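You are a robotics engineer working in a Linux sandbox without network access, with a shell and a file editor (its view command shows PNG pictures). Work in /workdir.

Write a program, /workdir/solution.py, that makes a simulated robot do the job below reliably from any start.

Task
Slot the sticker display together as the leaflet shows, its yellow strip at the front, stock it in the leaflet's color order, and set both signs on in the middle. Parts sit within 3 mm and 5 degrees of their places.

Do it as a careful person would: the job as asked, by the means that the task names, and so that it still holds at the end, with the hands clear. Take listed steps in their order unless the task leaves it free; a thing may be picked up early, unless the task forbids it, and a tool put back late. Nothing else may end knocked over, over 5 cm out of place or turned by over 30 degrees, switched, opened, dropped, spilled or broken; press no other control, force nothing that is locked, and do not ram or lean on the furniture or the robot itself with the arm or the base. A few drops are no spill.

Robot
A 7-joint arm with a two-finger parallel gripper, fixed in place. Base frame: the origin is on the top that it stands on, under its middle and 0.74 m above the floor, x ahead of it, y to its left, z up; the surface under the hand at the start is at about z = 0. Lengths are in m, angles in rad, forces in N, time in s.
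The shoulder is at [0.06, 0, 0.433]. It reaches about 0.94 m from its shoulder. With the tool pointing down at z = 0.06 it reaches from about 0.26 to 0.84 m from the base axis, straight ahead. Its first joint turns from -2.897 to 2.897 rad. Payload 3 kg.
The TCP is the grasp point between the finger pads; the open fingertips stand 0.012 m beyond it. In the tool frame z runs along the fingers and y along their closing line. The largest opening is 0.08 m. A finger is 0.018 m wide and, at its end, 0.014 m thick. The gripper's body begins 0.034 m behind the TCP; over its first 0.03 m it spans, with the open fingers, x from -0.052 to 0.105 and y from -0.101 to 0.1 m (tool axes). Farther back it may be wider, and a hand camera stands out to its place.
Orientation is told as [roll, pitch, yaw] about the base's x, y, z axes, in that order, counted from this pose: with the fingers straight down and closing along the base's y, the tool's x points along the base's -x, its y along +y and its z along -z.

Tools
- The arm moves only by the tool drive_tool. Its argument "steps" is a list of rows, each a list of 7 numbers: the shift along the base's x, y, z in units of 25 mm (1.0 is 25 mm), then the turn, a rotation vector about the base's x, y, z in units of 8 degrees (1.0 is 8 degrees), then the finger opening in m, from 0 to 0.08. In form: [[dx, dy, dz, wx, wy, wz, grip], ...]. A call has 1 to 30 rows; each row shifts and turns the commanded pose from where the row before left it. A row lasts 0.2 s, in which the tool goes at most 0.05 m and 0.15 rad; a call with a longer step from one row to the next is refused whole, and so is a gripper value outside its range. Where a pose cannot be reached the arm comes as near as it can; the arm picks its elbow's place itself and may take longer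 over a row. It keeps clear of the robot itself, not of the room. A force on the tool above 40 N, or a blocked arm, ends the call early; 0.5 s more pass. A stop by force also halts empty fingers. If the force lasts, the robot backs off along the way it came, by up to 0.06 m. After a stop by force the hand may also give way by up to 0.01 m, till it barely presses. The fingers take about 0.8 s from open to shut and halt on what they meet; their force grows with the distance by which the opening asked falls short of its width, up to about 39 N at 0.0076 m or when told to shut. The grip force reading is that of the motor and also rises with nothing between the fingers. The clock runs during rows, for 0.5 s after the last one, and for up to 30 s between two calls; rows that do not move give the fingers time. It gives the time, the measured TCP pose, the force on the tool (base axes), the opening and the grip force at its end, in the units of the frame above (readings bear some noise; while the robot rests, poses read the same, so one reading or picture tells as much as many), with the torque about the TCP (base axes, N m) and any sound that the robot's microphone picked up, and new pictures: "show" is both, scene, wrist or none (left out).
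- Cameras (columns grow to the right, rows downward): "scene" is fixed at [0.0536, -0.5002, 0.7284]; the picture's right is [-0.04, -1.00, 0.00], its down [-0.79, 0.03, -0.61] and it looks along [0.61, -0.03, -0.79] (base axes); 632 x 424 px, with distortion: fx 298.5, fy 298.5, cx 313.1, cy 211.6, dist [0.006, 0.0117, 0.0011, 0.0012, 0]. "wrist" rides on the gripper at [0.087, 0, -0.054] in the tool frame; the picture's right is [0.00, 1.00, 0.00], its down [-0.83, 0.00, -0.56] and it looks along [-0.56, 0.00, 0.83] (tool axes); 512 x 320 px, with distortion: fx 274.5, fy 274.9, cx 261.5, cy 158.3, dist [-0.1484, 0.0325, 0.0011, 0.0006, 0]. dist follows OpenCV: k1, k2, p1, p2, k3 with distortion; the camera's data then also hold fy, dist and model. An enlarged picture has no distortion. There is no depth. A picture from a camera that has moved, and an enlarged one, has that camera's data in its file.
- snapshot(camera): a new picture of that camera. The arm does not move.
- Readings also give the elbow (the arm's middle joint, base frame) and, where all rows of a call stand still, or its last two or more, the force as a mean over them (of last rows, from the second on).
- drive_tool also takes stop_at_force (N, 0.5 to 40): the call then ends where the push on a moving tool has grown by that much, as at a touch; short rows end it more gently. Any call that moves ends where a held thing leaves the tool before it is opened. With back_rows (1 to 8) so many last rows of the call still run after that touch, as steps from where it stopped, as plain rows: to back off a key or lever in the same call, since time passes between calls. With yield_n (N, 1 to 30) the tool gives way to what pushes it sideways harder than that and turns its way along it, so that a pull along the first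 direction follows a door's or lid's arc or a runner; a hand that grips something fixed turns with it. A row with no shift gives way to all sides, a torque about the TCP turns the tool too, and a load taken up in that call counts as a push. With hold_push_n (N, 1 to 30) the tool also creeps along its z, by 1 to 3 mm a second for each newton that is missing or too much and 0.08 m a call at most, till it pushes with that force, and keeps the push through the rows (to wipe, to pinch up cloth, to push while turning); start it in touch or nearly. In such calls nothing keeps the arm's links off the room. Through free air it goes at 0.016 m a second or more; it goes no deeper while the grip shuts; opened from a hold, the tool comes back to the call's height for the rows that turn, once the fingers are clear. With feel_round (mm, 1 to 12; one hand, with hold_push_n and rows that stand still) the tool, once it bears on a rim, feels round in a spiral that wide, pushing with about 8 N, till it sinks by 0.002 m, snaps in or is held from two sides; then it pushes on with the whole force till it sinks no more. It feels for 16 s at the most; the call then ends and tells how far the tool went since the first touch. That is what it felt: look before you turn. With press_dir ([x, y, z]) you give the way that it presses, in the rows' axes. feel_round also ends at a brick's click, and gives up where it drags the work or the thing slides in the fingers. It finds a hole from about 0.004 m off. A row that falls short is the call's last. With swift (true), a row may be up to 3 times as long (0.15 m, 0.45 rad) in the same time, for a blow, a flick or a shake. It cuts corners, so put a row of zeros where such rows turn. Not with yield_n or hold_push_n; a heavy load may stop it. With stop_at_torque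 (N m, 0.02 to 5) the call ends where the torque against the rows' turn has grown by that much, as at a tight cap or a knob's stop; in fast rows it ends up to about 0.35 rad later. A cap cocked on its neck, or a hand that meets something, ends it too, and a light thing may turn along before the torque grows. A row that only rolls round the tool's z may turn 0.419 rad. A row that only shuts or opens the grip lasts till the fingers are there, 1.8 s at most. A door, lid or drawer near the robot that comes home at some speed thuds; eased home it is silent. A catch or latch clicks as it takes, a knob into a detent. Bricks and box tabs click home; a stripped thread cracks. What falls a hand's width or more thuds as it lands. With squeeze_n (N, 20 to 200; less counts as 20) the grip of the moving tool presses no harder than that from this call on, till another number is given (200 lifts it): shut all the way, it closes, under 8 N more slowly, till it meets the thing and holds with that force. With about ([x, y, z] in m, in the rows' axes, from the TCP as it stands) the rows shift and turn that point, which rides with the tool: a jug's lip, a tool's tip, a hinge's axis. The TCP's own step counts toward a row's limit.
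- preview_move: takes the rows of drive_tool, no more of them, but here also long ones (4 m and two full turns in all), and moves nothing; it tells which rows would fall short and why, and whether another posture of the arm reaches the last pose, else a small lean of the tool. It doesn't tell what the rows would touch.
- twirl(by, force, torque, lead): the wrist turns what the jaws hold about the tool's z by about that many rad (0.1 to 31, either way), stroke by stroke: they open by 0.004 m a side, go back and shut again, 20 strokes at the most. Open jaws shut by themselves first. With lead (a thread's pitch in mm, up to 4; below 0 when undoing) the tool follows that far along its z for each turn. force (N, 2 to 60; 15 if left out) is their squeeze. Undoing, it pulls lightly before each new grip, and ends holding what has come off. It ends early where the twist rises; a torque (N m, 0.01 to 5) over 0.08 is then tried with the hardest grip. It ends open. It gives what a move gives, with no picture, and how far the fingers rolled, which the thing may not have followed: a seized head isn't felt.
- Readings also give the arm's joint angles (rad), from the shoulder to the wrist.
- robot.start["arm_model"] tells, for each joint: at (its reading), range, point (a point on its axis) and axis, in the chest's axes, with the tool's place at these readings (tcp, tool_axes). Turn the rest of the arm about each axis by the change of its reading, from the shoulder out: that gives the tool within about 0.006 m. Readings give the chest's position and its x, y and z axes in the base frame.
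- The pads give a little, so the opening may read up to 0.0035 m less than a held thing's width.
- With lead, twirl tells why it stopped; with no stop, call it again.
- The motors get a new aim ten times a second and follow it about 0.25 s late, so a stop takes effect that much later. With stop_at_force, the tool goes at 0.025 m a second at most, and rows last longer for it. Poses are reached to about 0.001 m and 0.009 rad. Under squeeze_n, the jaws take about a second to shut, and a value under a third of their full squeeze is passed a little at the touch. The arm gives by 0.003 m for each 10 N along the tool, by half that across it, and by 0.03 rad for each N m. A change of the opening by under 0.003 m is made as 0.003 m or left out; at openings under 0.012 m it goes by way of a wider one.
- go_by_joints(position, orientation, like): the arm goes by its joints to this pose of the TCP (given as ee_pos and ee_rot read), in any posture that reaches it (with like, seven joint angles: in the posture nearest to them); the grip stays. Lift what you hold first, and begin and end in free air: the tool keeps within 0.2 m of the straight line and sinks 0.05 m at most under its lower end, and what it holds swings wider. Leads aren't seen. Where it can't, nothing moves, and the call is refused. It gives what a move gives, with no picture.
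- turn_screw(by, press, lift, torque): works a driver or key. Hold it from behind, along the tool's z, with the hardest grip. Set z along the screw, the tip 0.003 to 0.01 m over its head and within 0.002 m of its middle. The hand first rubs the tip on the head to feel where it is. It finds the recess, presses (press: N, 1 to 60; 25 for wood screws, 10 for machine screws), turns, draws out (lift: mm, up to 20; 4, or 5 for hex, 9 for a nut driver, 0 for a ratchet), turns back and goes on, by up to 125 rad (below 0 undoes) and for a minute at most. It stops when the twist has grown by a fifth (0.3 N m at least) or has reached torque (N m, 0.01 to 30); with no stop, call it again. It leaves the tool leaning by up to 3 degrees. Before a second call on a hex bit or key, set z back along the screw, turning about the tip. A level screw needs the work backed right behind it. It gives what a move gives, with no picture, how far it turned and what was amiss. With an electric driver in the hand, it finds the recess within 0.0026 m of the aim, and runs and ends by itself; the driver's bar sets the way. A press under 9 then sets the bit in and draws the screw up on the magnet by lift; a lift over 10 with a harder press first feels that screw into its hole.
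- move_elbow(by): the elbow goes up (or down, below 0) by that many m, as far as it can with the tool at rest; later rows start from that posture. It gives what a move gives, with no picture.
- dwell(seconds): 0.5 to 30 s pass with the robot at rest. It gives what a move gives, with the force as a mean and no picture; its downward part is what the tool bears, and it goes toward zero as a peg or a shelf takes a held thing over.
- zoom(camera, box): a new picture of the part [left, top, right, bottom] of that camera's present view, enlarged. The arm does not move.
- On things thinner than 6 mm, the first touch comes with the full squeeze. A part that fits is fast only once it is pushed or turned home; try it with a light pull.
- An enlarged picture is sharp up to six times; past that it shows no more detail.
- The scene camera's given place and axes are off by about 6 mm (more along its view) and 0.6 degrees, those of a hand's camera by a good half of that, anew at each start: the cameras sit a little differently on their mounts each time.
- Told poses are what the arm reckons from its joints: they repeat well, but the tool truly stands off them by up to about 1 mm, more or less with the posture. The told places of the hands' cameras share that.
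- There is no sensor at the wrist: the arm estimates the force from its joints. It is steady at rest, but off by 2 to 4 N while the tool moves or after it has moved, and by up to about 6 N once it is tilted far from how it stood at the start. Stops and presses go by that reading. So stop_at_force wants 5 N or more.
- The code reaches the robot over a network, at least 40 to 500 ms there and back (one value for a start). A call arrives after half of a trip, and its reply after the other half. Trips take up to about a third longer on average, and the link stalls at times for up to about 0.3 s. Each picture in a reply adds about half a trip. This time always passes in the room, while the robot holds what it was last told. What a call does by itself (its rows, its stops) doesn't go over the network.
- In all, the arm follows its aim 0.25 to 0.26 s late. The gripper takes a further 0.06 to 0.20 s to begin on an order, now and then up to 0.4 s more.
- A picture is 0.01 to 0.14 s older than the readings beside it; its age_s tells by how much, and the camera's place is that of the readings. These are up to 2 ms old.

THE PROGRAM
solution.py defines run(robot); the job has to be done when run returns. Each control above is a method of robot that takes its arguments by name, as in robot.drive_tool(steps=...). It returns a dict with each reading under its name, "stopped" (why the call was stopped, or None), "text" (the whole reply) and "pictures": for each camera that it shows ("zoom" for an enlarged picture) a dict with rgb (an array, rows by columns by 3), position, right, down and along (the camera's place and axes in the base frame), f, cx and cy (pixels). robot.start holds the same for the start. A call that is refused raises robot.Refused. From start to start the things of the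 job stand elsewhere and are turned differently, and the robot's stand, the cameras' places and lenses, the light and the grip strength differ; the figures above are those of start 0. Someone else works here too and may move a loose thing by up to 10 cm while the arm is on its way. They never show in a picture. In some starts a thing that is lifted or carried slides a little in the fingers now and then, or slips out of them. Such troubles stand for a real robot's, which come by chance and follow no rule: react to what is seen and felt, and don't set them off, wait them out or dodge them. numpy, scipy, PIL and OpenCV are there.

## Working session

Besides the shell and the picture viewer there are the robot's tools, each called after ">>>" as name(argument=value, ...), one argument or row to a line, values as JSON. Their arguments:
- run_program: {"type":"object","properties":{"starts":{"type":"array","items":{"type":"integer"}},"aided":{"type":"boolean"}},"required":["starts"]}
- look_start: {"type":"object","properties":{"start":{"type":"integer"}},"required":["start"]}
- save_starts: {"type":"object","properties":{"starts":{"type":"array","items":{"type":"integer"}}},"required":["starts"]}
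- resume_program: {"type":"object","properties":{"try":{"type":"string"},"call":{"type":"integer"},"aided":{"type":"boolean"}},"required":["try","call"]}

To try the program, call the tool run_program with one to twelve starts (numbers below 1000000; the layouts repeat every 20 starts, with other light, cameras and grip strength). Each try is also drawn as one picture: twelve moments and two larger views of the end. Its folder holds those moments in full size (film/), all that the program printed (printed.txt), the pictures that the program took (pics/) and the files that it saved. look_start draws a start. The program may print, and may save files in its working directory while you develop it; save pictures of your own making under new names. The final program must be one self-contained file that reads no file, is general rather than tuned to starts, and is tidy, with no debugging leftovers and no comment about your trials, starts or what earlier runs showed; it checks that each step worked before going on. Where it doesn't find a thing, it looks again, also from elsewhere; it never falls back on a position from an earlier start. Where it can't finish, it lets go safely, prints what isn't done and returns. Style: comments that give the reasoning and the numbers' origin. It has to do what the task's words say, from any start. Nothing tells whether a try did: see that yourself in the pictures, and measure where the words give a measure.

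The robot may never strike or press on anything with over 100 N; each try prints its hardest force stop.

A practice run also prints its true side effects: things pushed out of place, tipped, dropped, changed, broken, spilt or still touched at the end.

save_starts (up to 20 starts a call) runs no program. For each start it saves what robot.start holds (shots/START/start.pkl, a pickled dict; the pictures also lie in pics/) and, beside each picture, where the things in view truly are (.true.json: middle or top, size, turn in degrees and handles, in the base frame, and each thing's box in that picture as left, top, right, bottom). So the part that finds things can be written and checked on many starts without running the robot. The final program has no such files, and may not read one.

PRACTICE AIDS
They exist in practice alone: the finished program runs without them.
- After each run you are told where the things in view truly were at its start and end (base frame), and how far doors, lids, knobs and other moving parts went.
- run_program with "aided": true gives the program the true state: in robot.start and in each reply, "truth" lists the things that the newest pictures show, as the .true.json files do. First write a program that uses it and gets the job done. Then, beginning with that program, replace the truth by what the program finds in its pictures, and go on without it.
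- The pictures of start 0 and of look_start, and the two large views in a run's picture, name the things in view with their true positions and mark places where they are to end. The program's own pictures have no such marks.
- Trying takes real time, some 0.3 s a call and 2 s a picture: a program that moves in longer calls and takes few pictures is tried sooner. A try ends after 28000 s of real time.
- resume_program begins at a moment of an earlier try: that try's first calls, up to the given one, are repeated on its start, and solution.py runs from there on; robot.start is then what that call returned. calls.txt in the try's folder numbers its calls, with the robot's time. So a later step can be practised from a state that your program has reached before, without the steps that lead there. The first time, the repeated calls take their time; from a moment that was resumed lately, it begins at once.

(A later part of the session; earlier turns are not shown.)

```bash
cd /workdir && cat src/00*.py src/10_geometry.py src/20_kit.py 2>/dev/null
```

```text
import collections
import contextlib
import functools
import itertools

import cv2
import numpy as np
from scipy.ndimage import distance_transform_edt
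from scipy.optimize import linear_sum_assignment
from scipy.spatial import ConvexHull
from scipy.spatial.transform import Rotation

MM = 0.001
DEG = np.pi / 180
EX, EY, EZ = np.eye(3)


# ----------------------------------------------------------------------------
# Frames: 4 x 4 matrices, metres
# ----------------------------------------------------------------------------

def frame(origin=(0, 0, 0), axes=None):
    T = np.eye(4)
    T[:3, 3] = origin
    if axes is not None:
        T[:3, :3] = axes
    return T


def shift(x=0.0, y=0.0, z=0.0):
    return frame((x, y, z))


def turn(axis, angle):
    return frame(axes=Rotation.from_rotvec(np.asarray(axis, float) * angle).as_matrix())


def twist(six):
    """The frame for a shift (three numbers) and a rotation vector (three more); or many at once."""
    six = np.array(six, float)
    T = np.zeros(six.shape[:-1] + (4, 4))
    T[..., :3, :3] = Rotation.from_rotvec(six[..., 3:].reshape(-1, 3)).as_matrix().reshape(T[..., :3, :3].shape)
    T[..., :3, 3], T[..., 3, 3] = six[..., :3], 1
    return T


def untwist(T):
    return np.r_[T[:3, 3], Rotation.from_matrix(T[:3, :3]).as_rotvec()]


def inverse(T):
    # Not by the transpose: with that, rounding errors would treble at each refit of a pose.
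    return np.linalg.inv(T)


def apply(T, points):
    return np.asarray(points, float) @ T[:3, :3].T + T[:3, 3]


def unit(v):
    v = np.asarray(v, float)
    return v / np.maximum(np.linalg.norm(v, axis=-1, keepdims=True), 1e-12)


def heading(v):
    return np.arctan2(v[1], v[0])


def apart(A, B):
    """Distance and angle between two frames."""
    six = untwist(inverse(A) @ B)
    return np.linalg.norm(six[:3]), np.linalg.norm(six[3:])


def between(A, B, share):
    """The frame that share of the way from A to B, on a straight line and the short way round."""
    spin = Rotation.from_matrix(B[:3, :3] @ A[:3, :3].T).as_rotvec()
    return frame(A[:3, 3] + share * (B[:3, 3] - A[:3, 3]),
                 Rotation.from_rotvec(share * spin).as_matrix() @ A[:3, :3])


def corners_of(low, high):
    return np.array(list(itertools.product(*zip(low, high))), float)


def distance_to_blocks(points, blocks):
    """From the nearest point to the nearest block (low and high corner); zero if one lies inside."""
    outside = np.maximum(0, np.maximum(blocks[:, None, 0] - points, points - blocks[:, None, 1]))
    return np.sqrt((outside ** 2).sum(2).min())


def scatter(count, dimensions):
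    """Evenly spread points in the unit square or cube (an additive recurrence: no grid, no clumps)."""
    root = 2.0
    for _ in range(20):
        root = (1 + root) ** (1 / (dimensions + 1))
    return (0.5 + np.outer(np.arange(count), root ** -np.arange(1, dimensions + 1.0))) % 1


class Shape:
    """A rigid thing in its own frame, built in millimetres and kept in metres.

    It has four descriptions: points along its edges and coloured specks on its faces (both
    are matched with pictures), convex solids (they hide what is behind them) and points on
    its skin (for clearances).
    """

    def __init__(self, colour, speck_area=4.0):
        self.colour = colour
        self.speck_area = speck_area
        self.edge_step = 0.4 * speck_area ** 0.5
        # One row per edge point: place, direction, the normals of the two faces that meet
        # there, and the way to the brighter side where that is known.
        self.edges = np.zeros((0, 5, 3))
        self.specks = np.zeros((0, 2, 3))     # place and normal
        self.paints = np.zeros(0, "U8")       # each speck's colour
        self.solids = []
        self.skin = np.zeros((0, 3))
        self.vertices = np.zeros((0, 3))

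    def edge(self, a, b, normal, other, bright=(0, 0, 0)):
        count = max(1, int(np.linalg.norm(b - a) / self.edge_step))
        rows = np.empty((count, 5, 3))
        rows[:, 0] = (a + np.outer((np.arange(count) + 0.5) / count, b - a)) * MM
        rows[:, 1:] = [unit(b - a), normal, other, bright]
        self.edges = np.concatenate([self.edges, rows])

    @staticmethod
    def within(outline, normal, points):
        flat = np.delete(np.eye(3), np.argmax(abs(normal)), axis=1)
        polygon = (outline @ flat).astype(np.float32)
        return np.array([cv2.pointPolygonTest(polygon, tuple(p), False) >= 0 for p in points @ flat], bool)

    def face(self, outline, normal):
        outline = np.array(outline)
        u = unit(outline[1] - outline[0]) if len(outline) == 4 else np.eye(3)[np.argmin(abs(normal))]
        axes = np.array([u, np.cross(normal, u)])
        flat = (outline - outline[0]) @ axes.T
        size = np.ptp(flat, axis=0)
        points = outline[0] + (flat.min(0) + size * scatter(round(size.prod() / self.speck_area), 2)) @ axes
        points = points[self.within(outline, normal, points)]
        rows = np.stack([points * MM, np.tile(normal, (len(points), 1))], 1)
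        self.specks = np.concatenate([self.specks, rows])
        self.paints = np.append(self.paints, [self.colour] * len(points))

    def solid(self, vertices):
        vertices, step = np.array(vertices, float), 2 * self.speck_area ** 0.5
        hull = ConvexHull(vertices)
        self.solids.append(np.unique(np.round(hull.equations, 6), axis=0) * [1, 1, 1, MM])
        self.vertices = np.concatenate([self.vertices, vertices * MM])
        points = [self.skin / MM, vertices]
        for triangle in vertices[hull.simplices]:
            a, b, c = min(itertools.permutations(triangle), key=lambda t: np.linalg.norm(t[2] - t[1]))
            for s in np.linspace(0, 1, int(np.linalg.norm(b - a) / step) + 2):
                p, q = a + s * (b - a), a + s * (c - a)
                points.append(np.linspace(p, q, int(np.linalg.norm(q - p) / step) + 2))
        points = np.concatenate(points)
        _, first = np.unique(np.round(points / (0.7 * step)), axis=0, return_index=True)
        self.skin = np.concatenate([points[first], vertices]) * MM
        return self

    def prism(self, outline, low, high, axis):
        """Edges and faces of an anticlockwise outline drawn out along x (0), y (1) or z (2)."""
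        u, v = np.delete(np.eye(3), axis, axis=0)
        w = np.eye(3)[axis]
        points = [a * u + b * v for a, b in outline]
        steps = [np.subtract(q, p) for p, q in zip(outline, outline[1:] + outline[:1])]
        normals = [unit(d[1] * u - d[0] * v) for d in steps]
        for i, p in enumerate(points):
            q = points[(i + 1) % len(points)]
            self.face([p + low * w, q + low * w, q + high * w, p + high * w], normals[i])
            self.edge(p + low * w, q + low * w, normals[i], -w)
            self.edge(p + high * w, q + high * w, normals[i], w)
            if normals[i] @ normals[i - 1] < 0.9:
                self.edge(p + low * w, p + high * w, normals[i], normals[i - 1])
        self.face([p + low * w for p in points], -w)
        self.face([p + high * w for p in points], w)
        return self

    def block(self, low, high):
        (x0, y0, z0), (x1, y1, z1) = low, high
        return self.prism([(x0, y0), (x1, y0), (x1, y1), (x0, y1)], z0, z1, 2).solid(corners_of(low, high))

    def plate(self, lower, upper, thickness):
        """A sheet in the x-z plane between two profiles, both given from left to right."""
        self.prism(lower + upper[::-1], -thickness / 2, thickness / 2, 1)
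        cuts = sorted({x for x, _ in lower + upper})
        for x0, x1 in zip(cuts, cuts[1:]):
            self.solid([(x, y, np.interp(x + nudge, *zip(*profile)))
                        for x, nudge in ((x0, 1e-6), (x1, -1e-6)) for profile in (lower, upper)
                        for y in (-thickness / 2, thickness / 2)])
        return self

    def mark(self, outline, normal, colour, brightness=0):
        """Print or a hole on a face. No colour: any will do. Its rim counts as an edge where the
        inside is known to be brighter (1) or darker (-1) than the outside."""
        outline = np.array(outline, float)
        on = np.nonzero((self.specks[:, 1] @ normal > 0.9)
                        & (abs((self.specks[:, 0] / MM - outline[0]) @ normal) < 0.5))[0]
        self.paints[on[self.within(outline, normal, self.specks[on, 0] / MM)]] = colour
        for a, b in zip(outline, np.roll(outline, -1, axis=0)) if brightness else ():
            inward = np.cross(normal, unit(b - a))
            self.edge(a, b, normal, normal, brightness * inward * np.sign(inward @ (outline.mean(0) - a)))
        return self

    def colours(self):
        return [self.colour] + sorted(set(self.paints) - {self.colour, ""})

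    def probes(self):
        return Probes(self)

    def corners(self):
        return corners_of(self.vertices.min(0), self.vertices.max(0))

    @property
    def size(self):
        return np.ptp(self.vertices, axis=0)

    @property
    def middle(self):
        return self.corners.mean(0)


class Probes:
    """Places at which a picture is asked about a shape: the specks, which should show their
    colour, and a halo 2 mm outside the edges, which should not where an edge is the outline."""

    def __init__(self, shape):
        specks, paints = shape.specks[shape.paints != ""], shape.paints[shape.paints != ""]
        halo = shape.edges[:, 0] + 2 * MM * unit(shape.edges[:, 2] + shape.edges[:, 3])
        hull = ConvexHull(shape.vertices).equations
        outer = ((halo @ hull[:, :3].T + hull[:, 3]).max(1) > MM) & ~shape.edges[:, 4].any(1)
        self.place = np.r_[specks[:, 0], halo[outer]].astype(np.float32)
        self.normals = [np.r_[specks[:, 1], shape.edges[outer, k]].astype(np.float32) for k in (2, 3)]
        self.paint = np.r_[[shape.colours.index(paint) for paint in paints], [0] * outer.sum()]
        self.sign = np.r_[[1] * len(specks), [-1] * outer.sum()].astype(np.float32)
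        # The halo counts as a band 3 mm wide.
        self.area = np.where(self.sign > 0, shape.speck_area, 3 * shape.edge_step).astype(np.float32) * MM ** 2

    def cover(self, eyes, pick=slice(None)):
        """The area that each probe stands for, as seen from each eye."""
        place = self.place[pick]
        first, second = (eyes @ n[pick].T - (place * n[pick]).sum(1) for n in self.normals)
        distance = np.sqrt((eyes ** 2).sum(1)[:, None] - 2 * eyes @ place.T + (place ** 2).sum(1))
        return self.area[pick] * np.where(self.sign[pick] > 0, np.maximum(first, 0) / distance, first * second < 0)


def oblong(centre, length, width, u=EX, v=EY):
    return [np.array(centre) + i * length / 2 * u + j * width / 2 * v
            for i, j in ((-1, -1), (1, -1), (1, 1), (-1, 1))]


def circle(centre, radius, u=EX, v=EY, count=20):
    return [np.array(centre) + radius * (np.cos(a) * u + np.sin(a) * v)
            for a in np.arange(count) * 2 * np.pi / count]


# ----------------------------------------------------------------------------
# The kit. All sizes (mm) were measured in enlarged pictures of its parts.
# A part's frame sits under its middle, x along it, z up. The display's frame sits on the
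# middle of the base's top, x to the right and y to the back as seen from the yellow strip.
# ----------------------------------------------------------------------------

BOX_COLOURS = ("red", "orange", "yellow", "green", "teal", "blue", "purple", "pink", "brown")
BASE_HEIGHT = 18
SIDE_X = 74.55                                # the two slots
SLOT_DEPTH = 8
PEG_Y = (-2.5, 22.0)                          # low step, high step
PEG_HEIGHT = 9
RAIL_Y = (-36.75, -12.25, 12.25, 36.75)       # the sides' notches; the last takes the back panel
RISE = 24                                     # from one tier to the next
BOX_PITCH = 47


def base_shape():
    shape = Shape("wood", 9.0).block((-100, -68, -BASE_HEIGHT), (100, 68, 0))
    for x in (-SIDE_X, SIDE_X):
        shape.mark(oblong((x, 0, 0), 7.3, 101.1), EZ, "", -1)
    shape.mark(oblong((0, -59.55, 0.4), 150.1, 10.9), EZ, "", -1)
    return shape.mark(oblong((0, -59.55, 0.4), 146.9, 7.8), EZ, "yellow", 1)


def step_shape(height):
    shape = Shape("wood").block((-70.75, -11.85, 0), (70.75, 11.85, height))
    for x in (-45, 45):
        shape.mark(circle((x, 0, 0), 3.5), -EZ, "", -1).mark(circle((x, 0, height), 3.5), EZ, "", -1)
    return shape


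def side_shape():
    upper = []
    for tier, x in enumerate(RAIL_Y):
        top, floor = 30 + RISE * tier, 19 + RISE * tier if tier < 3 else 79
        upper += [(x - 8, top)] if tier else [(-50, top - 3), (-47, top)]
        upper += [(x - 4.4, top), (x - 2.9, top - 1.5), (x - 2.9, floor), (x + 2.9, floor), (x + 2.9, top - 1.5)]
    upper += [(x + 4.4, top), (47, top), (50, top - 3)]
    return Shape("mint").plate([(-50, 2), (-48, 0), (48, 0), (50, 2)], upper, 6)


def rail_shape(height):
    half = [(69.6, 0), (71.1, 1.5), (71.1, height / 2), (77.9, height / 2), (77.9, 1.5), (79.4, 0),
            (86.5, 0), (89.5, 3)]
    upper = [(-89.5, height - 3), (-86.5, height), (86.5, height), (89.5, height - 3)]
    return Shape("white").plate([(-x, z) for x, z in half[::-1]] + half, upper, 5)


def holder_shape(length):
    """The two bars between which a side or a rail stands on the mat."""
    shape = Shape("wood").solid(corners_of((-length / 2, 3.4, 0), (length / 2, 10, 10)))
    return shape.solid(corners_of((-length / 2, -10, 0), (length / 2, -3.4, 10)))


def box_shape(colour):
    shape = Shape(colour).block((-23, -8.5, 0), (23, 8.5, 64))
    for normal in (EY, -EY):
        # The white ring lies nearer the top, so it tells which end is up.
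        shape.mark(circle(8.5 * normal + 41 * EZ, 17.5, EX, EZ), normal, "white", 1)
        shape.mark(circle(8.5 * normal + 41 * EZ, 11.5, EX, EZ), normal, "")
        shape.mark(oblong(8.5 * normal + 12 * EZ, 38, 8, EX, EZ), normal, "")
    return shape


def sign_shape(colour, leg, width, height, picture):
    """A board 3 mm thick on a forked foot."""
    shape = Shape(colour, width / 36).block((-width / 2, -1.5, leg + 3), (width / 2, 1.5, height))
    shape.prism([(-4.1, 0), (-2.9, 0), (-2.9, leg), (2.9, leg), (2.9, 0), (4.1, 0), (4.1, leg + 3), (-4.1, leg + 3)],
                -15, 15, 0)
    for y0, y1, z0 in ((-4.1, -2.9, 0), (2.9, 4.1, 0), (-2.9, 2.9, leg)):
        shape.solid(corners_of((-15, y0, z0), (15, y1, leg + 3)))
    for normal in (EY, -EY):
        shape.mark(oblong(1.5 * normal + picture[0] * EZ, *picture[1:], EX, EZ), normal, "")
    return shape


PLAN_MIDDLE = np.array([151, 0, 44.7])    # the leaflet's view from above: where it is, and its scale
PLAN_SCALE = 0.45


def leaflet_shape():
    """An A3 sheet, with twelve drawings in three rows; it is read from its -y side."""
    shape = Shape("white", 36.0).block((-210, 0, 0), (210, 3, 297))
    for x, z in itertools.product((-151, -50, 50, 151), (45, 131, 217)):
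        shape.mark(oblong((x, 0, z), 70, 54, EX, EZ), -EY, "")
    shape.mark(oblong(PLAN_MIDDLE, 200 * PLAN_SCALE, 136 * PLAN_SCALE, EX, EZ), -EY, "wood", -1)
    return shape.mark(oblong(PLAN_MIDDLE, 179 * PLAN_SCALE, 84 * PLAN_SCALE, EX, EZ), -EY, "")


def mat_shape():
    return Shape("mat", 100.0).block((-380, -180, -1), (380, 180, 0))


def table_shape():
    """The wood round the mat, in the mat's frame."""
    shape = Shape("wood", 1e5)
    for side in (-1, 1):
        shape.solid(corners_of((side * 378, -2000, -2), (side * 2000, 2000, -1)))
        shape.solid(corners_of((-2000, side * 178, -2), (2000, side * 2000, -1)))
    return shape


def pedestal_shape():
    """The robot's own slab and column, in the base frame."""
    shape = Shape("black", 25.0).solid(corners_of((-215, -135, 0), (150, 225, 103)))
    return shape.solid(corners_of((-110, -90, 103), (130, 90, 300)))
```

```bash
cd /workdir && cat src/30_vision.py
```

```text
# ----------------------------------------------------------------------------
# Seeing: colours give a thing's rough pose, its edges the exact one
# ----------------------------------------------------------------------------

# Each colour as the hand camera shows it in shade, in half light and in full light.
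PALETTE = {
    "mat": ((27, 39, 56), (65, 80, 101), (95, 112, 137)),
    "wood": ((52, 40, 11), (102, 82, 48), (200, 161, 114)),
    "white": ((68, 67, 62), (123, 120, 110), (215, 204, 185)),
    "mint": ((30, 58, 44), (60, 90, 73), (140, 180, 154)),
    "amber": ((88, 63, 4), (116, 85, 8), (205, 148, 36)),
    "red": ((73, 2, 4), (105, 7, 7), (193, 46, 39)),
    "orange": ((109, 56, 4), (178, 95, 21), (249, 134, 50)),
    "yellow": ((102, 87, 5), (146, 123, 12), (239, 204, 48)),
    "green": ((7, 59, 14), (30, 95, 36), (65, 151, 70)),
    "teal": ((4, 63, 60), (22, 101, 98), (39, 153, 144)),
    "blue": ((4, 32, 75), (21, 58, 118), (46, 94, 178)),
    "purple": ((38, 8, 64), (74, 39, 103), (142, 88, 180)),
    "pink": ((94, 43, 67), (141, 82, 107), (237, 141, 168)),
    "brown": ((46, 22, 4), (79, 45, 23), (120, 78, 55)),
}


def tint(rgb):
    """Two numbers for the hue and its strength, and the logarithm of the brightness."""
    r, g, b = np.moveaxis(np.asarray(rgb, np.float32) + 8, -1, 0)    # the offset calms grain in the dark
    total = r + g + b
    return np.stack([r - b, (2 * g - r - b) / 3 ** 0.5], -1) / total[..., None], np.log(total / 3)


def colour_misfit(rgb, colour):
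    """Squared distance from a colour of the palette, in units of its spread over light and shade."""
    hue, light = tint(rgb)
    hues, lights = tint(PALETTE[colour])
    expected = np.stack([np.interp(light, lights, h) for h in hues.T], -1)
    strength, way, miss = np.linalg.norm(expected, axis=-1), unit(expected), hue - expected
    grain = 0.9 / np.exp(light)
    return (((miss * way).sum(-1) / (0.02 + 0.1 * strength + grain)) ** 2
            + ((miss[..., 0] * way[..., 1] - miss[..., 1] * way[..., 0]) / (0.008 + 0.035 * strength + grain)) ** 2
            + (np.maximum(0, np.maximum(lights[0] - 0.25 - light, light - lights[2] - 0.2)) / 0.15) ** 2)


@functools.cache
def likeness_tables():
    """For 64 levels of red, green and blue: how well each colour fits, beside the best one (0 to 1)."""
    rgb = np.indices((64, 64, 64)).reshape(3, -1).T * 4 + 2
    misfits = {colour: colour_misfit(rgb, colour) for colour in PALETTE}
    best = np.minimum(np.min(list(misfits.values()), axis=0), 12)
    return {colour: (1 / (1 + np.exp(np.minimum(misfit - best - 3, 30)))).astype(np.float32)
            for colour, misfit in misfits.items()}


class Thing:
    def __init__(self, name, shape, pose=None):
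        self.name, self.shape, self.pose = name, shape, pose

    @property
    def middle(self):
        return apply(self.pose, self.shape.middle)

    def hit(self, eye, rays):
        """How far each ray from the eye goes till it enters the thing (infinity if it doesn't)."""
        eye, rays = apply(inverse(self.pose), eye), rays @ self.pose[:3, :3]

        def entry(planes, rays):
            # Shrunk a little, so that a solid does not hide its own edges.
            height, fall = planes[:, :3] @ eye + planes[:, 3] + 0.15 * MM, -planes[:, :3] @ rays.T + 1e-12
            cut = height[:, None] / fall
            first, last = np.where(fall > 0, cut, 0).max(0), np.where(fall < 0, cut, np.inf).min(0)
            return np.where(first < last, first, np.inf)

        low, high = self.shape.corners[[0, -1]]
        depth = entry(np.c_[np.r_[np.eye(3), -np.eye(3)], np.r_[-high, low]], rays)
        near = np.isfinite(depth)
        if near.any():
            depth[near] = np.min([entry(planes, rays[near]) for planes in self.shape.solids], axis=0)
        return depth


class Camera:
    """What is learnt about a camera: how it sits off its told pose, and its colour cast."""

    def __init__(self):
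        self.error = np.zeros(6)
        self.gain = np.ones(3)


class View:
    """An enlarged (so undistorted) picture."""

    def __init__(self, picture, camera, hand=None):
        self.camera, self.hand = camera, hand
        self.rgb = picture["rgb"].astype(np.float32)
        self.told = frame(picture["position"], Rotation.from_matrix(
            np.transpose([picture[key] for key in ("right", "down", "along")])).as_matrix())
        self.f, self.centre = picture["f"], np.array([picture["cx"], picture["cy"]])
        self.size = np.array(self.rgb.shape[1::-1])
        self.shadows = {}

    @property
    def pose(self):
        return self.told @ twist(self.camera.error)

    def likeness(self, colour):
        r, g, b = np.moveaxis(np.minimum(cv2.GaussianBlur(self.rgb, (0, 0), 0.6) * self.camera.gain / 4, 63)
                              .astype(np.int32), -1, 0)
        return likeness_tables()[colour][(r * 64 + g) * 64 + b]

    def project(self, points):
        q = apply(inverse(self.pose), points)
        return q[..., :2] / np.maximum(q[..., 2:], 1e-3) * self.f + self.centre

    def shows(self, pixels, border=0):
        return ((pixels >= border) & (pixels <= self.size - 1 - border)).all(-1)

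    def rays(self, pixels):
        return unit(np.c_[(pixels - self.centre) / self.f, np.ones(len(pixels))]) @ self.pose[:3, :3].T

    def on_level(self, pixels, z):
        """Where these pixels' rays come down to a height."""
        eye, rays = self.pose[:3, 3], self.rays(pixels)
        return eye + rays * ((z - eye[2]) / np.minimum(rays[:, 2], -1e-3))[:, None]

    def shadow(self, thing):
        """The distance to a thing at every other pixel, kept for as long as it stays put."""
        relative = inverse(self.pose) @ thing.pose
        if thing not in self.shadows or not np.array_equal(self.shadows[thing][0], relative):
            depth = np.full(self.size[::-1] // 2, np.inf, np.float32)
            outline = self.project(apply(thing.pose, thing.shape.corners)) / 2
            if apply(relative, thing.shape.corners)[:, 2].min() < 0:    # it reaches behind the camera
                outline = np.array([(0, 0), self.size])
            x0, y0, x1, y1 = np.clip([outline.min(0), outline.max(0) + 1], 0, self.size // 2).astype(int).ravel()
            y, x = np.mgrid[y0:y1, x0:x1].reshape(2, -1)
            depth[y, x] = thing.hit(self.pose[:3, 3], self.rays(2 * np.c_[x, y] + 0.5))
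            self.shadows[thing] = relative, depth
        return self.shadows[thing][1]


class Evidence:
    """What one view says for and against a shape at any pose, given the things known already."""

    def __init__(self, view, shape, others):
        self.view, self.shape = view, shape
        depth = np.full(view.size[::-1] // 2, 9.0, np.float32)
        taken = np.zeros(depth.shape, np.uint8)
        for other in others + ([view.hand] if view.hand else []):
            depth = np.minimum(depth, view.shadow(other))
            if shape.colour in other.shape.colours:
                taken |= np.isfinite(view.shadow(other))
        size, spread = tuple(view.size), np.ones((3, 3), np.uint8)
        self.depth = cv2.resize(cv2.erode(depth, spread), size, interpolation=cv2.INTER_NEAREST)
        taken = cv2.resize(cv2.dilate(taken, spread), size, interpolation=cv2.INTER_NEAREST) > 0
        self.votes = np.array([2 * view.likeness(colour) - 1 for colour in shape.colours])
        # Colour that a known thing accounts for speaks neither for this one nor against it.
        self.votes[0][taken] = np.minimum(self.votes[0][taken], 0)

    def weigh(self, poses, count=160):
        """For each pose, in m^2: the votes' sum, the area that is seen, the area that faces the camera,
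        and the area that is seen but says nothing."""
        view, probes = self.view, self.shape.probes
        relative = (inverse(view.pose) @ poses).astype(np.float32)
        eyes = -np.einsum("nij,ni->nj", relative[:, :3, :3], relative[:, :3, 3])
        # A few probes stand in for all, drawn by how much of the picture they take up.
        share = np.cumsum(probes.cover(eyes[::1 + len(eyes) // 8]).mean(0) + 0.02 * probes.area)
        pick = np.searchsorted(share, (np.arange(count) + 0.5) / count * share[-1])
        area = probes.cover(eyes, pick) * (share[-1] / count / np.diff(share, prepend=0)[pick])
        x, y, z = (relative[:, :3, :3] @ probes.place[pick].T + relative[:, :3, 3:]).transpose(1, 0, 2)
        z = np.maximum(z, 1e-3)
        u, v = x / z * view.f + view.centre[0] + 0.5, y / z * view.f + view.centre[1] + 0.5
        shown = (u >= 0) & (u < view.size[0]) & (v >= 0) & (v < view.size[1])
        pixel = (v * shown).astype(np.int32) * view.size[0] + (u * shown).astype(np.int32)
        seen = area * (shown & (self.depth.take(pixel) > np.sqrt(x * x + y * y + z * z) - 3 * MM))
        votes = self.votes.take(pixel + probes.paint[pick] * self.depth.size) * probes.sign[pick]
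        return np.array([(seen * votes).sum(1), seen.sum(1), area.sum(1), (seen * (votes == 0)).sum(1)])


def climb(evidence, poses, pivot, spread, rounds=12, tries=40):
    """Improves each pose by random steps, dropping the worst as it goes; returns the rest, best first.
    The spread is given along and about the pivot's axes."""
    rng = np.random.default_rng(0)
    for k in range(rounds):
        # Each step is of its own size and leaves some axes alone, or the weak axes would never settle.
        size = 0.88 ** k * 10 ** rng.uniform(-0.7, 0.2, (len(poses), tries, 1))
        steps = rng.normal(size=(len(poses), tries, 6)) * spread * size * (rng.random((len(poses), tries, 6)) < 0.45)
        steps[:, 0] = 0
        trials = (poses @ pivot)[:, None] @ twist(steps) @ inverse(pivot)
        votes = sum(e.weigh(trials.reshape(-1, 4, 4))[0] for e in evidence).reshape(len(poses), tries)
        order = np.argsort(-votes.max(1))[:max(1, len(poses) * 4 // 5)]
        poses = trials[order, votes.argmax(1)[order]]
    return poses


def edge_offsets(view, thing, others, reach):
    """Looks across the thing's visible edges for the picture's own. Returns the edge points (base frame),
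    the pixels by which each would move per metre, and the offsets found (nan where there is no edge)."""
    C = view.pose
    points, ways = apply(thing.pose, thing.shape.edges[:, 0]), thing.shape.edges[:, 1:] @ thing.pose[:3, :3].T
    rays = unit(points - C[:3, 3])
    facing = -np.einsum("nkj,nj->nk", ways[:, 1:3], rays)
    keep = np.nonzero(view.shows(view.project(points), 4) & (facing.max(1) > 0.08)
                      & (abs((ways[:, 0] * rays).sum(1)) < 0.97))[0]
    for other in {thing, view.hand, *others} - {None}:
        keep = keep[other.hit(C[:3, 3], rays[keep]) > np.linalg.norm(points[keep] - C[:3, 3], axis=1)]
    if not len(keep):
        return np.zeros((0, 3)), np.zeros((0, 3)), np.zeros(0)
    points, ways, facing = points[keep], ways[keep], facing[keep]

    q, pixels = apply(inverse(C), points), view.project(points)
    motion = (C[:3, :2].T - q[:, :2, None] / q[:, 2:, None] * C[:3, 2]) * (view.f / q[:, 2:, None])
    along = unit(np.einsum("nij,nj->ni", motion, ways[:, 0]))
    across = along[:, ::-1] * [-1, 1]
    across *= np.where(np.einsum("ni,nij,nj->n", across, motion, ways[:, 1] + ways[:, 2]) < 0, -1, 1)[:, None]
    slope = np.einsum("ni,nij->nj", across, motion)     # on the outline it points outward

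    def profile(image, offsets, aside=0):
        spots = (pixels + aside * along)[:, None] + offsets[:, None] * across[:, None]
        return cv2.remap(image, spots.astype(np.float32), None, cv2.INTER_LINEAR, borderMode=cv2.BORDER_REPLICATE)

    offsets = np.arange(-reach - 1.5, reach + 1.6, 0.5)
    rgb = sum(profile(view.rgb, offsets, aside) for aside in (-1, 0, 1)) / 3
    change = rgb[:, 4:] + rgb[:, 3:-1] - rgb[:, 1:-3] - rgb[:, :-4]
    strength, offsets = np.linalg.norm(change, axis=2), offsets[3:-3]
    strength[(slope * ways[:, 3]).sum(1)[:, None] * change.sum(2) < 0] = 0
    before, peak, after = strength[:, :-2], strength[:, 1:-1], strength[:, 2:]
    merit = (peak > before) * (peak >= after) * (peak > 16) * np.sqrt(peak) * np.exp(-(offsets / reach) ** 2)
    # On the outline, the thing's colour lies inside and seldom outside; a fold has it on both sides.
    own = view.likeness(thing.shape.colour)
    inside, outside = profile(own, offsets - 2), profile(own, offsets + 2)
    merit *= 0.2 + np.where((facing.min(1) < 0.08)[:, None], inside * (1 - 0.7 * outside), np.maximum(inside, outside))
    best = np.arange(len(points)), merit.argmax(1)
    found = offsets[best[1]] + 0.25 * (after - before)[best] / np.maximum(2 * peak - before - after, 1e-6)[best]
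    return points, slope, np.where(merit[best] > 0, found, np.nan)


def fit(group, views, others, pivot, spread, reaches=(4, 3, 2, 2), loose_camera=None, fingers=False):
    """Moves a group of things as one, till their edges lie on those in the views.

    The spread says how far it may be off, along and about the axes of the pivot (a frame in the base
    frame). With loose_camera (a spread, too) the camera's error is fitted along. Returns the share
    of the edge points that lie on an edge, and the spread that is left.
    """
    camera = views[0].camera
    poses, error = [thing.pose for thing in group], camera.error
    scale = np.r_[spread, np.zeros(6) if loose_camera is None else loose_camera] + 1e-9
    state, share, stiffness = np.zeros(12), 0.0, np.eye(12)
    for reach in reaches:
        here, rows, misses = pivot @ twist(state[:6] * scale[:6]), [], []
        for view in views:
            for thing in group + ([view.hand] if fingers else []):
                points, slope, offsets = edge_offsets(view, thing, [t for t in group + others if t is not thing], reach)
                rows.append(np.hstack([sign * part @ T[:3, :3] for sign, T in ((thing in group, here), (-1, view.pose))
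                                       for part in (slope, np.cross(points - T[:3, 3], slope))]) * scale)
                misses.append(offsets)
        J, miss = np.concatenate(rows), np.concatenate(misses)
        count, J, miss = len(miss), J[np.isfinite(miss)], miss[np.isfinite(miss)]
        step = np.zeros(12)
        for _ in range(6):
            # Neighbouring points err together, so each counts as if it were off by 2 pixels.
            weight = 0.25 / (1 + ((miss - J @ step) / max(0.4, reach / 5)) ** 2)
            stiffness = J.T @ (J * weight[:, None]) + np.eye(12)
            step = np.linalg.solve(stiffness, J.T @ (weight * miss) - state)
        state += step
        share = (abs(miss - J @ step) < 0.8).sum() / max(count, 20)
        move = pivot @ twist(state[:6] * scale[:6]) @ inverse(pivot)
        for thing, pose in zip(group, poses):
            thing.pose = move @ pose
        if loose_camera is not None:
            camera.error = error + state[6:] * scale[6:]
    return share, (np.sqrt(np.diag(np.linalg.inv(stiffness))) * scale)[:6]


def agreement(thing, views, others):
    """How well the colours bear out a thing's pose (-1 to 1), and how many times over it is seen.
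    Where it stands before something of its own colour, that counts half."""
    sums = np.array([Evidence(view, thing.shape, others).weigh(thing.pose[None], 400)[:, 0] for view in views])
    return (sums[:, 0] + 0.5 * sums[:, 3]).sum() / max(sums[:, 1].sum(), 1e-9), (sums[:, 1] / sums[:, 2]).sum()


def refine(thing, views, others, pivot, near, far):
    """Brings a pose up to date, and returns its merit (agreement plus share of edges). The pivot is in the
    thing's frame. The pose should be right within the near spread. If the pictures leave a doubt, colour leads
    the way over the far spread; but one view says little about depth, so that find has to be clearly better."""
    before = thing.pose
    share, _ = fit([thing], views, others, before @ pivot, near, (5, 3, 2, 2))
    merit, pose = agreement(thing, views, others)[0] + share, thing.pose
    if merit < 1.55:
        evidence = [Evidence(view, thing.shape, others) for view in views]
        thing.pose = climb(evidence, before[None], pivot, np.array(far), 16)[0]
        share, _ = fit([thing], views, others, thing.pose @ pivot, np.maximum(near, 0.4 * np.array(far)), (6, 4, 3, 2))
        other = agreement(thing, views, others)[0] + share
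        merit, pose = (other, thing.pose) if other > merit + 0.18 else (merit, pose)
    thing.pose = pose
    return merit


def guesses(evidence, stance, floor, slack, count):
    """Poses that lay some level edge of the shape along some bit of the outline of its colour."""
    rng, shape = np.random.default_rng(0), evidence[0].shape
    places, ways = apply(stance, shape.edges[:, 0]), shape.edges[:, 1] @ stance[:3, :3].T
    level = np.nonzero((abs(ways[:, 2]) < 0.01) & ~shape.edges[:, 4].any(1))[0]
    outlines = []
    for e in evidence:
        patch = cv2.morphologyEx((e.votes[0] > 0.1).astype(np.uint8), cv2.MORPH_OPEN, np.ones((2, 2), np.uint8))
        lines = [c[:, 0] for c in cv2.findContours(patch, cv2.RETR_LIST, cv2.CHAIN_APPROX_NONE)[0] if len(c) > 24]
        chords = np.concatenate([np.c_[c, np.roll(c, 14, 0)] for c in lines] + [np.zeros((0, 4))]).reshape(-1, 2, 2)
        chords = chords[e.view.shows(chords, 2).all(1) & np.isfinite(floor(e.view.on_level(chords[:, 0], 0.03)))]
        outlines += [(e.view, chords)] if len(chords) else []
    poses = [np.zeros((0, 4, 4))]
    for view, chords in outlines:
        n = count // len(outlines)
        edge, chord = rng.choice(level, n), rng.choice(chords, n)
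        underside = floor(view.on_level(chord[:, 0], 0.01 + places[edge, 2])) + rng.uniform(-slack, slack, n)
        a, b = (view.on_level(chord[:, k], np.nan_to_num(underside) + places[edge, 2]) for k in (0, 1))
        yaw = heading((b - a).T) - heading(ways[edge].T) + np.pi * rng.integers(2, size=n)
        turned = twist(np.outer(yaw, [0, 0, 0, 0, 0, 1]))
        turned[:, :3, 3] = (a + b) / 2 - np.einsum("nij,nj->ni", turned[:, :3, :3], places[edge])
        poses.append(turned[abs(turned[:, 2, 3] - floor(turned[:, :3, 3])) <= slack] @ stance)
    return np.concatenate(poses)


def search(thing, views, others, stances, floor, slack=0.003, lean=0.0):
    """Looks for a thing that rests in one of these stances. floor(points) gives the height of its underside
    there, give or take the slack, and nan where it can't be. Returns (merit, pose) of the best find."""
    shape, finds = thing.shape, [(0.0, None)]
    evidence = [Evidence(view, shape, others) for view in views]
    for stance in stances:
        poses = guesses(evidence, stance, floor, slack, 3000)
        votes = sum(e.weigh(poses, 64)[0] for e in evidence) if len(poses) else np.zeros(0)
        order = np.argsort(-votes)
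        poses = poses[order[votes[order] > 0.5 * votes.max(initial=0)]]
        x, y, _ = np.ptp(apply(stance, shape.corners), axis=0)
        spread = np.r_[0.003 + 0.05 * x, 0.003 + 0.05 * y, 0.001, lean, 0, 0.008 / max(x, y)]
        # Colour alone may favour a look-alike, so the three best places each get to show their edges.
        for _ in range(3):
            if not len(poses) or max(merit for merit, _ in finds) > 1.5:
                break
            offsets = apply(stance @ inverse(poses[0]), poses[:, :3, :3] @ shape.middle + poses[:, :3, 3])
            here = (abs(offsets[:, :2]) < 0.015 + 0.25 * np.array([x, y])).all(1)
            watching = [e for e in evidence if e.weigh(poses[:1], 32)[1].any()]
            if watching:
                pose = climb(watching, poses[here][:10], inverse(stance), spread)[0]
                trial, showing = Thing(thing.name, shape, pose), [e.view for e in watching]
                share, _ = fit([trial], showing, others, pose @ inverse(stance), [0.003, 0.003, slack, lean + 0.004, 0.004, 0.05])
                sums = np.array([e.weigh(trial.pose[None], 400)[:, 0] for e in watching])
                lowest = apply(trial.pose, shape.corners)[:, 2].min()
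                if (sums[:, 1] / sums[:, 2]).sum() > 0.4 and abs(lowest - floor(trial.middle)) < 2.3 * slack:
                    finds.append((sums[:, 0].sum() / sums[:, 1].sum() + share, trial.pose))
            poses = poses[~here]
    return max(finds, key=lambda find: find[0])
```

```bash
cd /workdir && cat src/40_arm.py src/45_parts.py
```

```text
# ----------------------------------------------------------------------------
# The arm
# ----------------------------------------------------------------------------

DOWN = np.diag([-1.0, 1.0, -1.0])     # the tool's axes where ee_rot reads zero
ROW_SHIFT, ROW_TURN = 0.025, 8 * DEG  # the units of a row of drive_tool
TIP = 0.012                           # the fingertips stand this far beyond the TCP
OPEN = 0.08


class Trouble(Exception):
    """A step did not work; the message says what was seen or felt."""


def hand_blocks(gap):
    """The hand as blocks (low and high corner, tool frame), measured in side views of it."""
    inner = gap / 2 / MM
    finger = [((-9, inner, -6), (9, inner + 14.5, 12)),         # pad and tip
              ((-10, inner + 6, -11), (10, inner + 18.5, -6)),  # the slant above it
              ((-10, inner + 8, -16), (10, inner + 22.5, -11)),
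              ((-11, inner + 8, -34), (11, inner + 26.5, -16))]
    blocks = finger + [((x0, -y1, z0), (x1, -y0, z1)) for (x0, y0, z0), (x1, y1, z1) in finger]
    blocks += [((-24, -102, -60), (24, 102, -34)),              # body
               ((-33, -104, -130), (33, 104, -60)),
               ((-53, -45, -93), (-26, 45, -55)),               # housing behind it
               ((69, -14, -91), (106, 14, -54)),                # camera
               ((30, -7, -106), (80, 7, -70)),                  # its stalk
               ((-60, -60, -280), (60, 60, -105))]              # wrist
    return np.array(blocks, float) * MM


@functools.cache
def fingers_shape(gap):
    """The fingers (gap in mm) and the body as the hand camera sees them: they hide things, and the
    rim of each black pad is a landmark on the tool."""
    shape = Shape("white", 1000.0)
    for low, high in hand_blocks(gap * MM)[:9] / MM:
        shape.solid(corners_of(low - [1, 0.4, 0], high + [0, 0.4, 0]))
    shape.edge_step = 0.2
    for out in (EY, -EY):
        corner = 9 * EX + (gap / 2 + 9.4) * out + 9.4 * EZ
        shape.edge(corner - EZ, corner - 14 * EZ, EX, EX, bright=out)
        shape.edge(corner - out, corner - 9 * out, EX, EX, bright=EZ)
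    return shape


def tilt_and_yaw(T):
    """Splits a tool pose into a lean from the vertical (rotation vector) and a turn about it."""
    axis = np.cross(-EZ, T[:3, 2])
    lean = unit(axis) * lean_of(T)
    upright = Rotation.from_rotvec(-lean).as_matrix() @ T[:3, :3] @ DOWN
    return lean, heading(upright[:, 0])


def lean_of(T):
    return np.arccos(np.clip(-T[2, 2], -1, 1))


def tool_pose(position, lean=(0, 0, 0), yaw=0.0):
    return frame(position, Rotation.from_rotvec(lean).as_matrix() @ turn(EZ, yaw)[:3, :3] @ DOWN)


class Kinematics:
    """The chain that robot.start describes. It only sorts out poses that the arm can't take."""

    def __init__(self, start):
        model, chest = start["arm_model"], np.array(start["chest position"])
        self.at = np.array(model["at"])
        self.low, self.high = np.array(model["range"]).T
        self.middle = (self.low + self.high) / 2
        self.points = np.array(model["point"]) + chest
        self.axes = unit(model["axis"])
        self.tool = frame(model["tcp"] + chest, Rotation.from_matrix(np.transpose(model["tool_axes"])).as_matrix())
        self.shoulder = self.points[1]
        wrist = apply(inverse(self.tool), self.points[5])
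        self.wrist_back, self.wrist_aside = -wrist[2], np.linalg.norm(wrist[:2])
        folded = self.at + (np.arange(7) == 3) * (self.high[3] - 0.1 - self.at[3])
        self.nearest = np.linalg.norm(self.forward(folded[None])[1][0, 5] - self.shoulder)

    def forward(self, joints):
        """Tool poses, and each joint's point and axis, for rows of joint angles."""
        R, t = np.tile(np.eye(3), (len(joints), 1, 1)), np.zeros((len(joints), 3))
        points, axes = [], []
        for i, (point, axis) in enumerate(zip(self.points, self.axes)):
            points.append(R @ point + t)
            axes.append(R @ axis)
            R = R @ Rotation.from_rotvec(np.outer(joints[:, i] - self.at[i], axis)).as_matrix()
            t = points[-1] - R @ point
        tools = np.tile(np.eye(4), (len(joints), 1, 1))
        tools[:, :3, :3], tools[:, :3, 3] = R @ self.tool[:3, :3], R @ self.tool[:3, 3] + t
        return tools, np.stack(points, 1), np.stack(axes, 1)

    def wrist_turn(self, T):
        """The last joint's angle for this pose, roughly; it has no wrap inside its range."""
        angle = heading(T[:3, 3] - self.shoulder) - tilt_and_yaw(T)[1]
        return self.middle[6] + (angle - self.middle[6] + np.pi) % (2 * np.pi) - np.pi

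    def solve(self, poses, spare=0.06):
        """Joint angles with the elbow up, and whether each pose is reached, spare rad off the stops."""
        poses = np.array(poses)
        joints = np.array([[heading(T[:3, 3] - self.shoulder), 0.5, 0, 1.9, 0, 0.7, self.wrist_turn(T)]
                           for T in poses])
        low, high = self.low + spare, self.high - spare
        low[3] = 0.5    # the arm is straight at 0.47: beyond that the elbow would snap through
        for k in range(40):
            tools, points, axes = self.forward(joints)
            spin = Rotation.from_matrix(poses[:, :3, :3] @ tools[:, :3, :3].transpose(0, 2, 1)).as_rotvec()
            error = np.c_[poses[:, :3, 3] - tools[:, :3, 3], 0.2 * spin]
            reached = np.linalg.norm(error, axis=1) < 0.001
            if reached.all():
                break
            J = np.concatenate([np.cross(axes, tools[:, None, :3, 3] - points), 0.2 * axes], 2)
            ease = np.where((joints <= low) | (joints >= high), 0.2, 1.0) * [1, 1, 0.3, 1, 0.6, 1, 1]
            J = J * ease[:, :, None]
            damped = J.transpose(0, 2, 1) @ J + (2e-3 if k < 8 else 5e-5) * np.eye(6)
            step = ease * (J @ np.linalg.solve(damped, error[:, :, None]))[:, :, 0]
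            step *= np.minimum(1, 0.4 / np.maximum(abs(step).max(1, keepdims=True), 1e-9))
            joints = np.clip(joints + step, low, high)
        return joints, reached

    def eased(self, T):
        """Near its own base the arm can't fold enough for an upright hand: this leans it outward as far as needed."""
        out = unit((T[:3, 3] - self.shoulder) * [1, 1, 0])
        for lean in np.arange(0, 45, 1.5) * DEG:
            axes = turn(np.cross(EZ, out), lean)[:3, :3] @ T[:3, :3]
            wrist = T[:3, 3] - self.wrist_back * axes[:, 2] - self.wrist_aside * unit(out - (out @ axes[:, 2]) * axes[:, 2])
            if np.linalg.norm(wrist - self.shoulder) > self.nearest:
                break
        return frame(T[:3, 3], axes)

    def swing(self, A, B, step=0.03):
        """Poses on the way from A to B, turning the way that keeps the last joint in its range."""
        ends = [np.r_[T[:3, 3], tilt_and_yaw(T)[0], self.wrist_turn(T)] for T in (A, B)]
        change = ends[1] - ends[0]
        count = 1 + int(max(np.linalg.norm(change[:3]), 0.25 * np.linalg.norm(change[3:])) / step)
        return [tool_pose(e[:3], e[3:6], heading(e[:3] - self.shoulder) - e[6])
                for e in np.linspace(*ends, count + 1)[1:]]


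class Arm:
    """Moves in the base frame, on top of drive_tool's relative rows."""

    def __init__(self, robot):
        self.robot = robot
        self.chain = Kinematics(robot.start)
        self.grip = OPEN
        self.offset = np.zeros(3)     # from the readings to where the pictures put the hand
        self.read(robot.start)

    def read(self, reading):
        self.reading = reading
        self.told = frame(reading["ee_pos"], Rotation.from_euler("xyz", reading["ee_rot"]).as_matrix() @ DOWN)
        self.pose = shift(*self.offset) @ self.told

    @property
    def gap(self):
        return self.reading["finger_gap"]

    @property
    def force(self):
        return np.array(self.reading.get("mean force", self.reading["contact_force"]))

    def rows(self, path, pace, spin):
        """Even rows along a path of poses. A corner gets a row's end; a gentle bend needn't."""
        rows, last = [], self.pose
        for T, following in itertools.zip_longest(path, path[1:]):
            move = T[:3, 3] - last[:3, 3]
            rotation = Rotation.from_matrix(T[:3, :3] @ last[:3, :3].T).as_rotvec()
            need = max(np.linalg.norm(move) / pace, np.linalg.norm(rotation) / spin)
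            if following is not None and (need < 0.02 or need < 0.5 and unit(move) @ unit(following[:3, 3] - T[:3, 3]) > 0.95):
                continue
            count = 1 + int(need)
            rows += [[*(move / count / ROW_SHIFT), *(rotation / count / ROW_TURN), self.grip]] * count
            last = T
        return [[float(x) for x in row] for row in rows]

    def follow(self, path, pace=0.045, spin=0.14, **options):
        """Goes through these poses at so many m and rad a row. Returns why it stopped, or None."""
        rows = self.rows(path, pace, spin)
        for first in range(0, len(rows), 30):
            self.read(self.robot.drive_tool(steps=rows[first:first + 30], **options))
            if self.reading["stopped"]:
                return self.reading["stopped"]
        return None

    def rest(self, rows=1, **options):
        self.read(self.robot.drive_tool(steps=[[0.0] * 6 + [self.grip]] * rows, **options))

    def set_grip(self, opening, **options):
        self.grip = float(np.clip(opening, 0, OPEN))
        self.rest(**options)
# ----------------------------------------------------------------------------
# The parts: where each goes, how it may be gripped, and the way in
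# ----------------------------------------------------------------------------

class Grasp(collections.namedtuple("Grasp", "tool width cost roll", defaults=[0.0])):
    """The tool's pose in the part's frame, once the fingers are shut. With a roll (rad, about the tool's x)
    the hand comes down leaning to one side, and the pads tip the part over by that much as they close."""

    def over(self, pose):
        return pose @ self.tool @ turn(EX, self.roll)

    @property
    def gap(self):
        """Wide enough to clear the part. Under 12 mm the fingers would swing wider on their way."""
        return max(self.width + 0.006, 0.0122)

    @property
    def entry_gap(self):
        return self.gap + 2.5 * TIP * abs(np.tan(self.roll))


def grasps_at(spot, closing, width, angles=(0,), ahead=0, cost=0.0):
    """Grasps from above, swung by these angles (degrees) about the closing line, with the camera on
    either side. The TCP lies at the spot (mm), or so far from it toward the camera."""
    grasps = []
    for angle, y in itertools.product(angles, (closing, -closing)):
        z = apply(turn(closing, angle * DEG), -EZ)
        x = np.cross(y, z)
        grasps.append(Grasp(frame((spot + ahead * x) * MM, np.transpose([x, y, z])), width * MM, cost))
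    return grasps


def box_grasps():
    """By the faces or by the narrow sides, from all round, so that a box that lies can be stood up."""
    grasps = []
    for closing, across, width, half in ((EY, EX, 17, 23), (EX, EY, 46, 8.5)):
        for inset, side, end in itertools.product((6, 1), (-1, 0, 1), (-1, 0, 1)):
            outward = side * across + end * EZ
            angles = [a for a in range(0, 360, 15) if apply(turn(closing, a * DEG), EZ) @ unit(outward) > 0.6]
            spot = 32 * EZ + side * (half - inset) * across + end * (32 - inset) * EZ
            grasps += grasps_at(spot, closing, width, angles, cost=0.2 * (inset < 6) + 0.1 * abs(side * end))
    return grasps


def stance(shape, turned):
    """The shape so turned, with its middle above the origin and its underside at zero."""
    corners = apply(turned, shape.corners)
    return shift(*-corners.mean(0)[:2], -corners[:, 2].min()) @ turned


class Part(Thing):
    """A piece of the kit.

    place: where it ends, in the display's frame (mm). way: the points (mm from that place) through which
    it comes down, keeping off what is beside it for as long as it can. tight: the directions in which it
    has little play there. turns: the ways round that it may sit (degrees). holder: what it first stands in.
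    """

    def __init__(self, name, shape, grasps, place=None, way=(), tight=(EY, EX), turns=(0, 180), holder=None):
        super().__init__(name, shape)
        self.grasps, self.tight, self.turns, self.holder = grasps, tight, turns, holder
        self.place, self.way = place, way
        self.stances = [stance(shape, turned) for turned in
                        (np.eye(4), turn(EX, np.pi / 2), turn(EY, np.pi / 2), turn(EX, np.pi))]
        self.carrier = None     # the rail that a sign sits on
        self.placed = False
        self.last_seen = None   # where it was when it was lost from sight


def along_top(shape, height, width, offsets, angles=(0,), ahead=0):
    """Grasps across a part's top edge, the fingertips as deep as with the upright TCP at this height."""
    grasps = []
    for x, angle in itertools.product(offsets, angles):
        dip = 12 * np.cos(angle * DEG) + 9 * abs(np.sin(angle * DEG)) - 12
        grasps += grasps_at(x * EX + (height + dip) * EZ, EY, width, [angle], ahead, abs(x) / 50)
    return [grasp for grasp in grasps
            if distance_to_blocks(apply(inverse(grasp.tool), shape.skin), hand_blocks(grasp.width)[8:]) > 0.003]


def frame_parts():
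    """The steps, sides, rails and back panel, in the leaflet's order."""
    parts = []
    for tier, name in enumerate(("low step", "high step")):
        height, way = RISE * (tier + 1), [(0, 3 * tier, RISE + 4), (0, 3 * tier, PEG_HEIGHT + 4), (0, 0, PEG_HEIGHT + 3)]
        shape = step_shape(height)
        grasps = along_top(shape, height - 3, 23.7, (0, -15, 15, -30, 30, -45, 45), range(-40, 41, 10))
        # Between the robot's slab and the leaflet, a step may leave the hand no room unless that leans aside.
        grasps += [grasp._replace(roll=roll * DEG, cost=grasp.cost + 1 + abs(roll) / 10) for roll in (-20, -12, 12, 20)
                   for grasp in along_top(shape, height - 3, 23.7, (0, -20, 20, -40, 40), range(-30, 31, 15))]
        parts.append(Part(name, shape, grasps, (0, PEG_Y[tier], 0), way))
    # Gripped in the tall half, as low as the hand's body allows over the top.
    shape, grasps = side_shape(), grasps_at(22 * EX + 76 * EZ, EY, 6)
    for name, side in (("left side", -1), ("right side", 1)):
        way = [(3 * side, 0, SLOT_DEPTH + 2 * RISE + 4), (3 * side, 0, SLOT_DEPTH + 4), (0, 0, SLOT_DEPTH + 3)]
        parts.append(Part(name, shape, grasps, (side * SIDE_X, 0, -SLOT_DEPTH), way, (EX,), (90,), holder_shape(70)))
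    # The fingertips stay over a rail's holder (10 mm high). Off the middle, the camera sees its near end.
    for tier, name in enumerate(("front rail", "middle rail", "rear rail", "back panel")):
        height, grip = (46, 42) if tier == 3 else (22, 24)
        shape = rail_shape(height)
        grasps = along_top(shape, grip, 5, (0, -20, 20, -40, 40), range(-30, 31, 10), ahead=12)
        parts.append(Part(name, shape, grasps, (0, RAIL_Y[tier], min(tier, 2) * RISE), [(0, 0, height + 4)],
                          holder=holder_shape(118)))
    return parts


def signs():
    # The small sign is gripped by its ends: across it, the hand's body would meet the back panel.
    grasps = grasps_at(31 * EZ, EX, 36) + grasps_at(35 * EZ, EX, 36, cost=0.3) + grasps_at(35 * EZ, EY, 3, cost=0.3)
    small = Part("small sign", sign_shape("red", 10, 36, 31, (22.5, 10, 10)), grasps, (0, RAIL_Y[0], 22 - 10), [(0, 0, 13)], (EY,))
    shape = sign_shape("amber", 16, 130, 81, (53, 94, 30))
    header = Part("header sign", shape, along_top(shape, 76, 3, (0, -20, 20), range(-30, 31, 10)),
                  (0, RAIL_Y[3], 94 - 16), [(0, 2, 38), (0, 2, 20), (0, 0, 19)], (EY,))
    return small, header


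def boxes():
    grasps = box_grasps()
    return {colour: Part(colour + " box", box_shape(colour), grasps) for colour in BOX_COLOURS}


def assign(box, row, column):
    """Gives a box its place. Rows count from the front and columns from the left; a row is stocked from the right."""
    # A sign's foot reaches 1.6 mm into the middle of the front pocket and of the back one, so those rows
    # stand off it. The outer boxes leave the middle one a little more room.
    box.place = ((column - 1) * (BOX_PITCH + 0.4), (RAIL_Y[row] + RAIL_Y[row + 1]) / 2 + 0.6 * (1 - row), row * RISE)
    # It passes its neighbour's top at 64 mm, the side and the rail behind it at 46, the rail before it at 22.
    x, y = -2.5 * (column > 0), -1.5 + 0.6 * (row == 2)
    box.way = [(-2.5, y, 68), (-2.5, y, 52), (x, y, 49), (x, y, 30), (x, 0, 28), (x, 0, 4), (0, 0, 3)]
    return box
```

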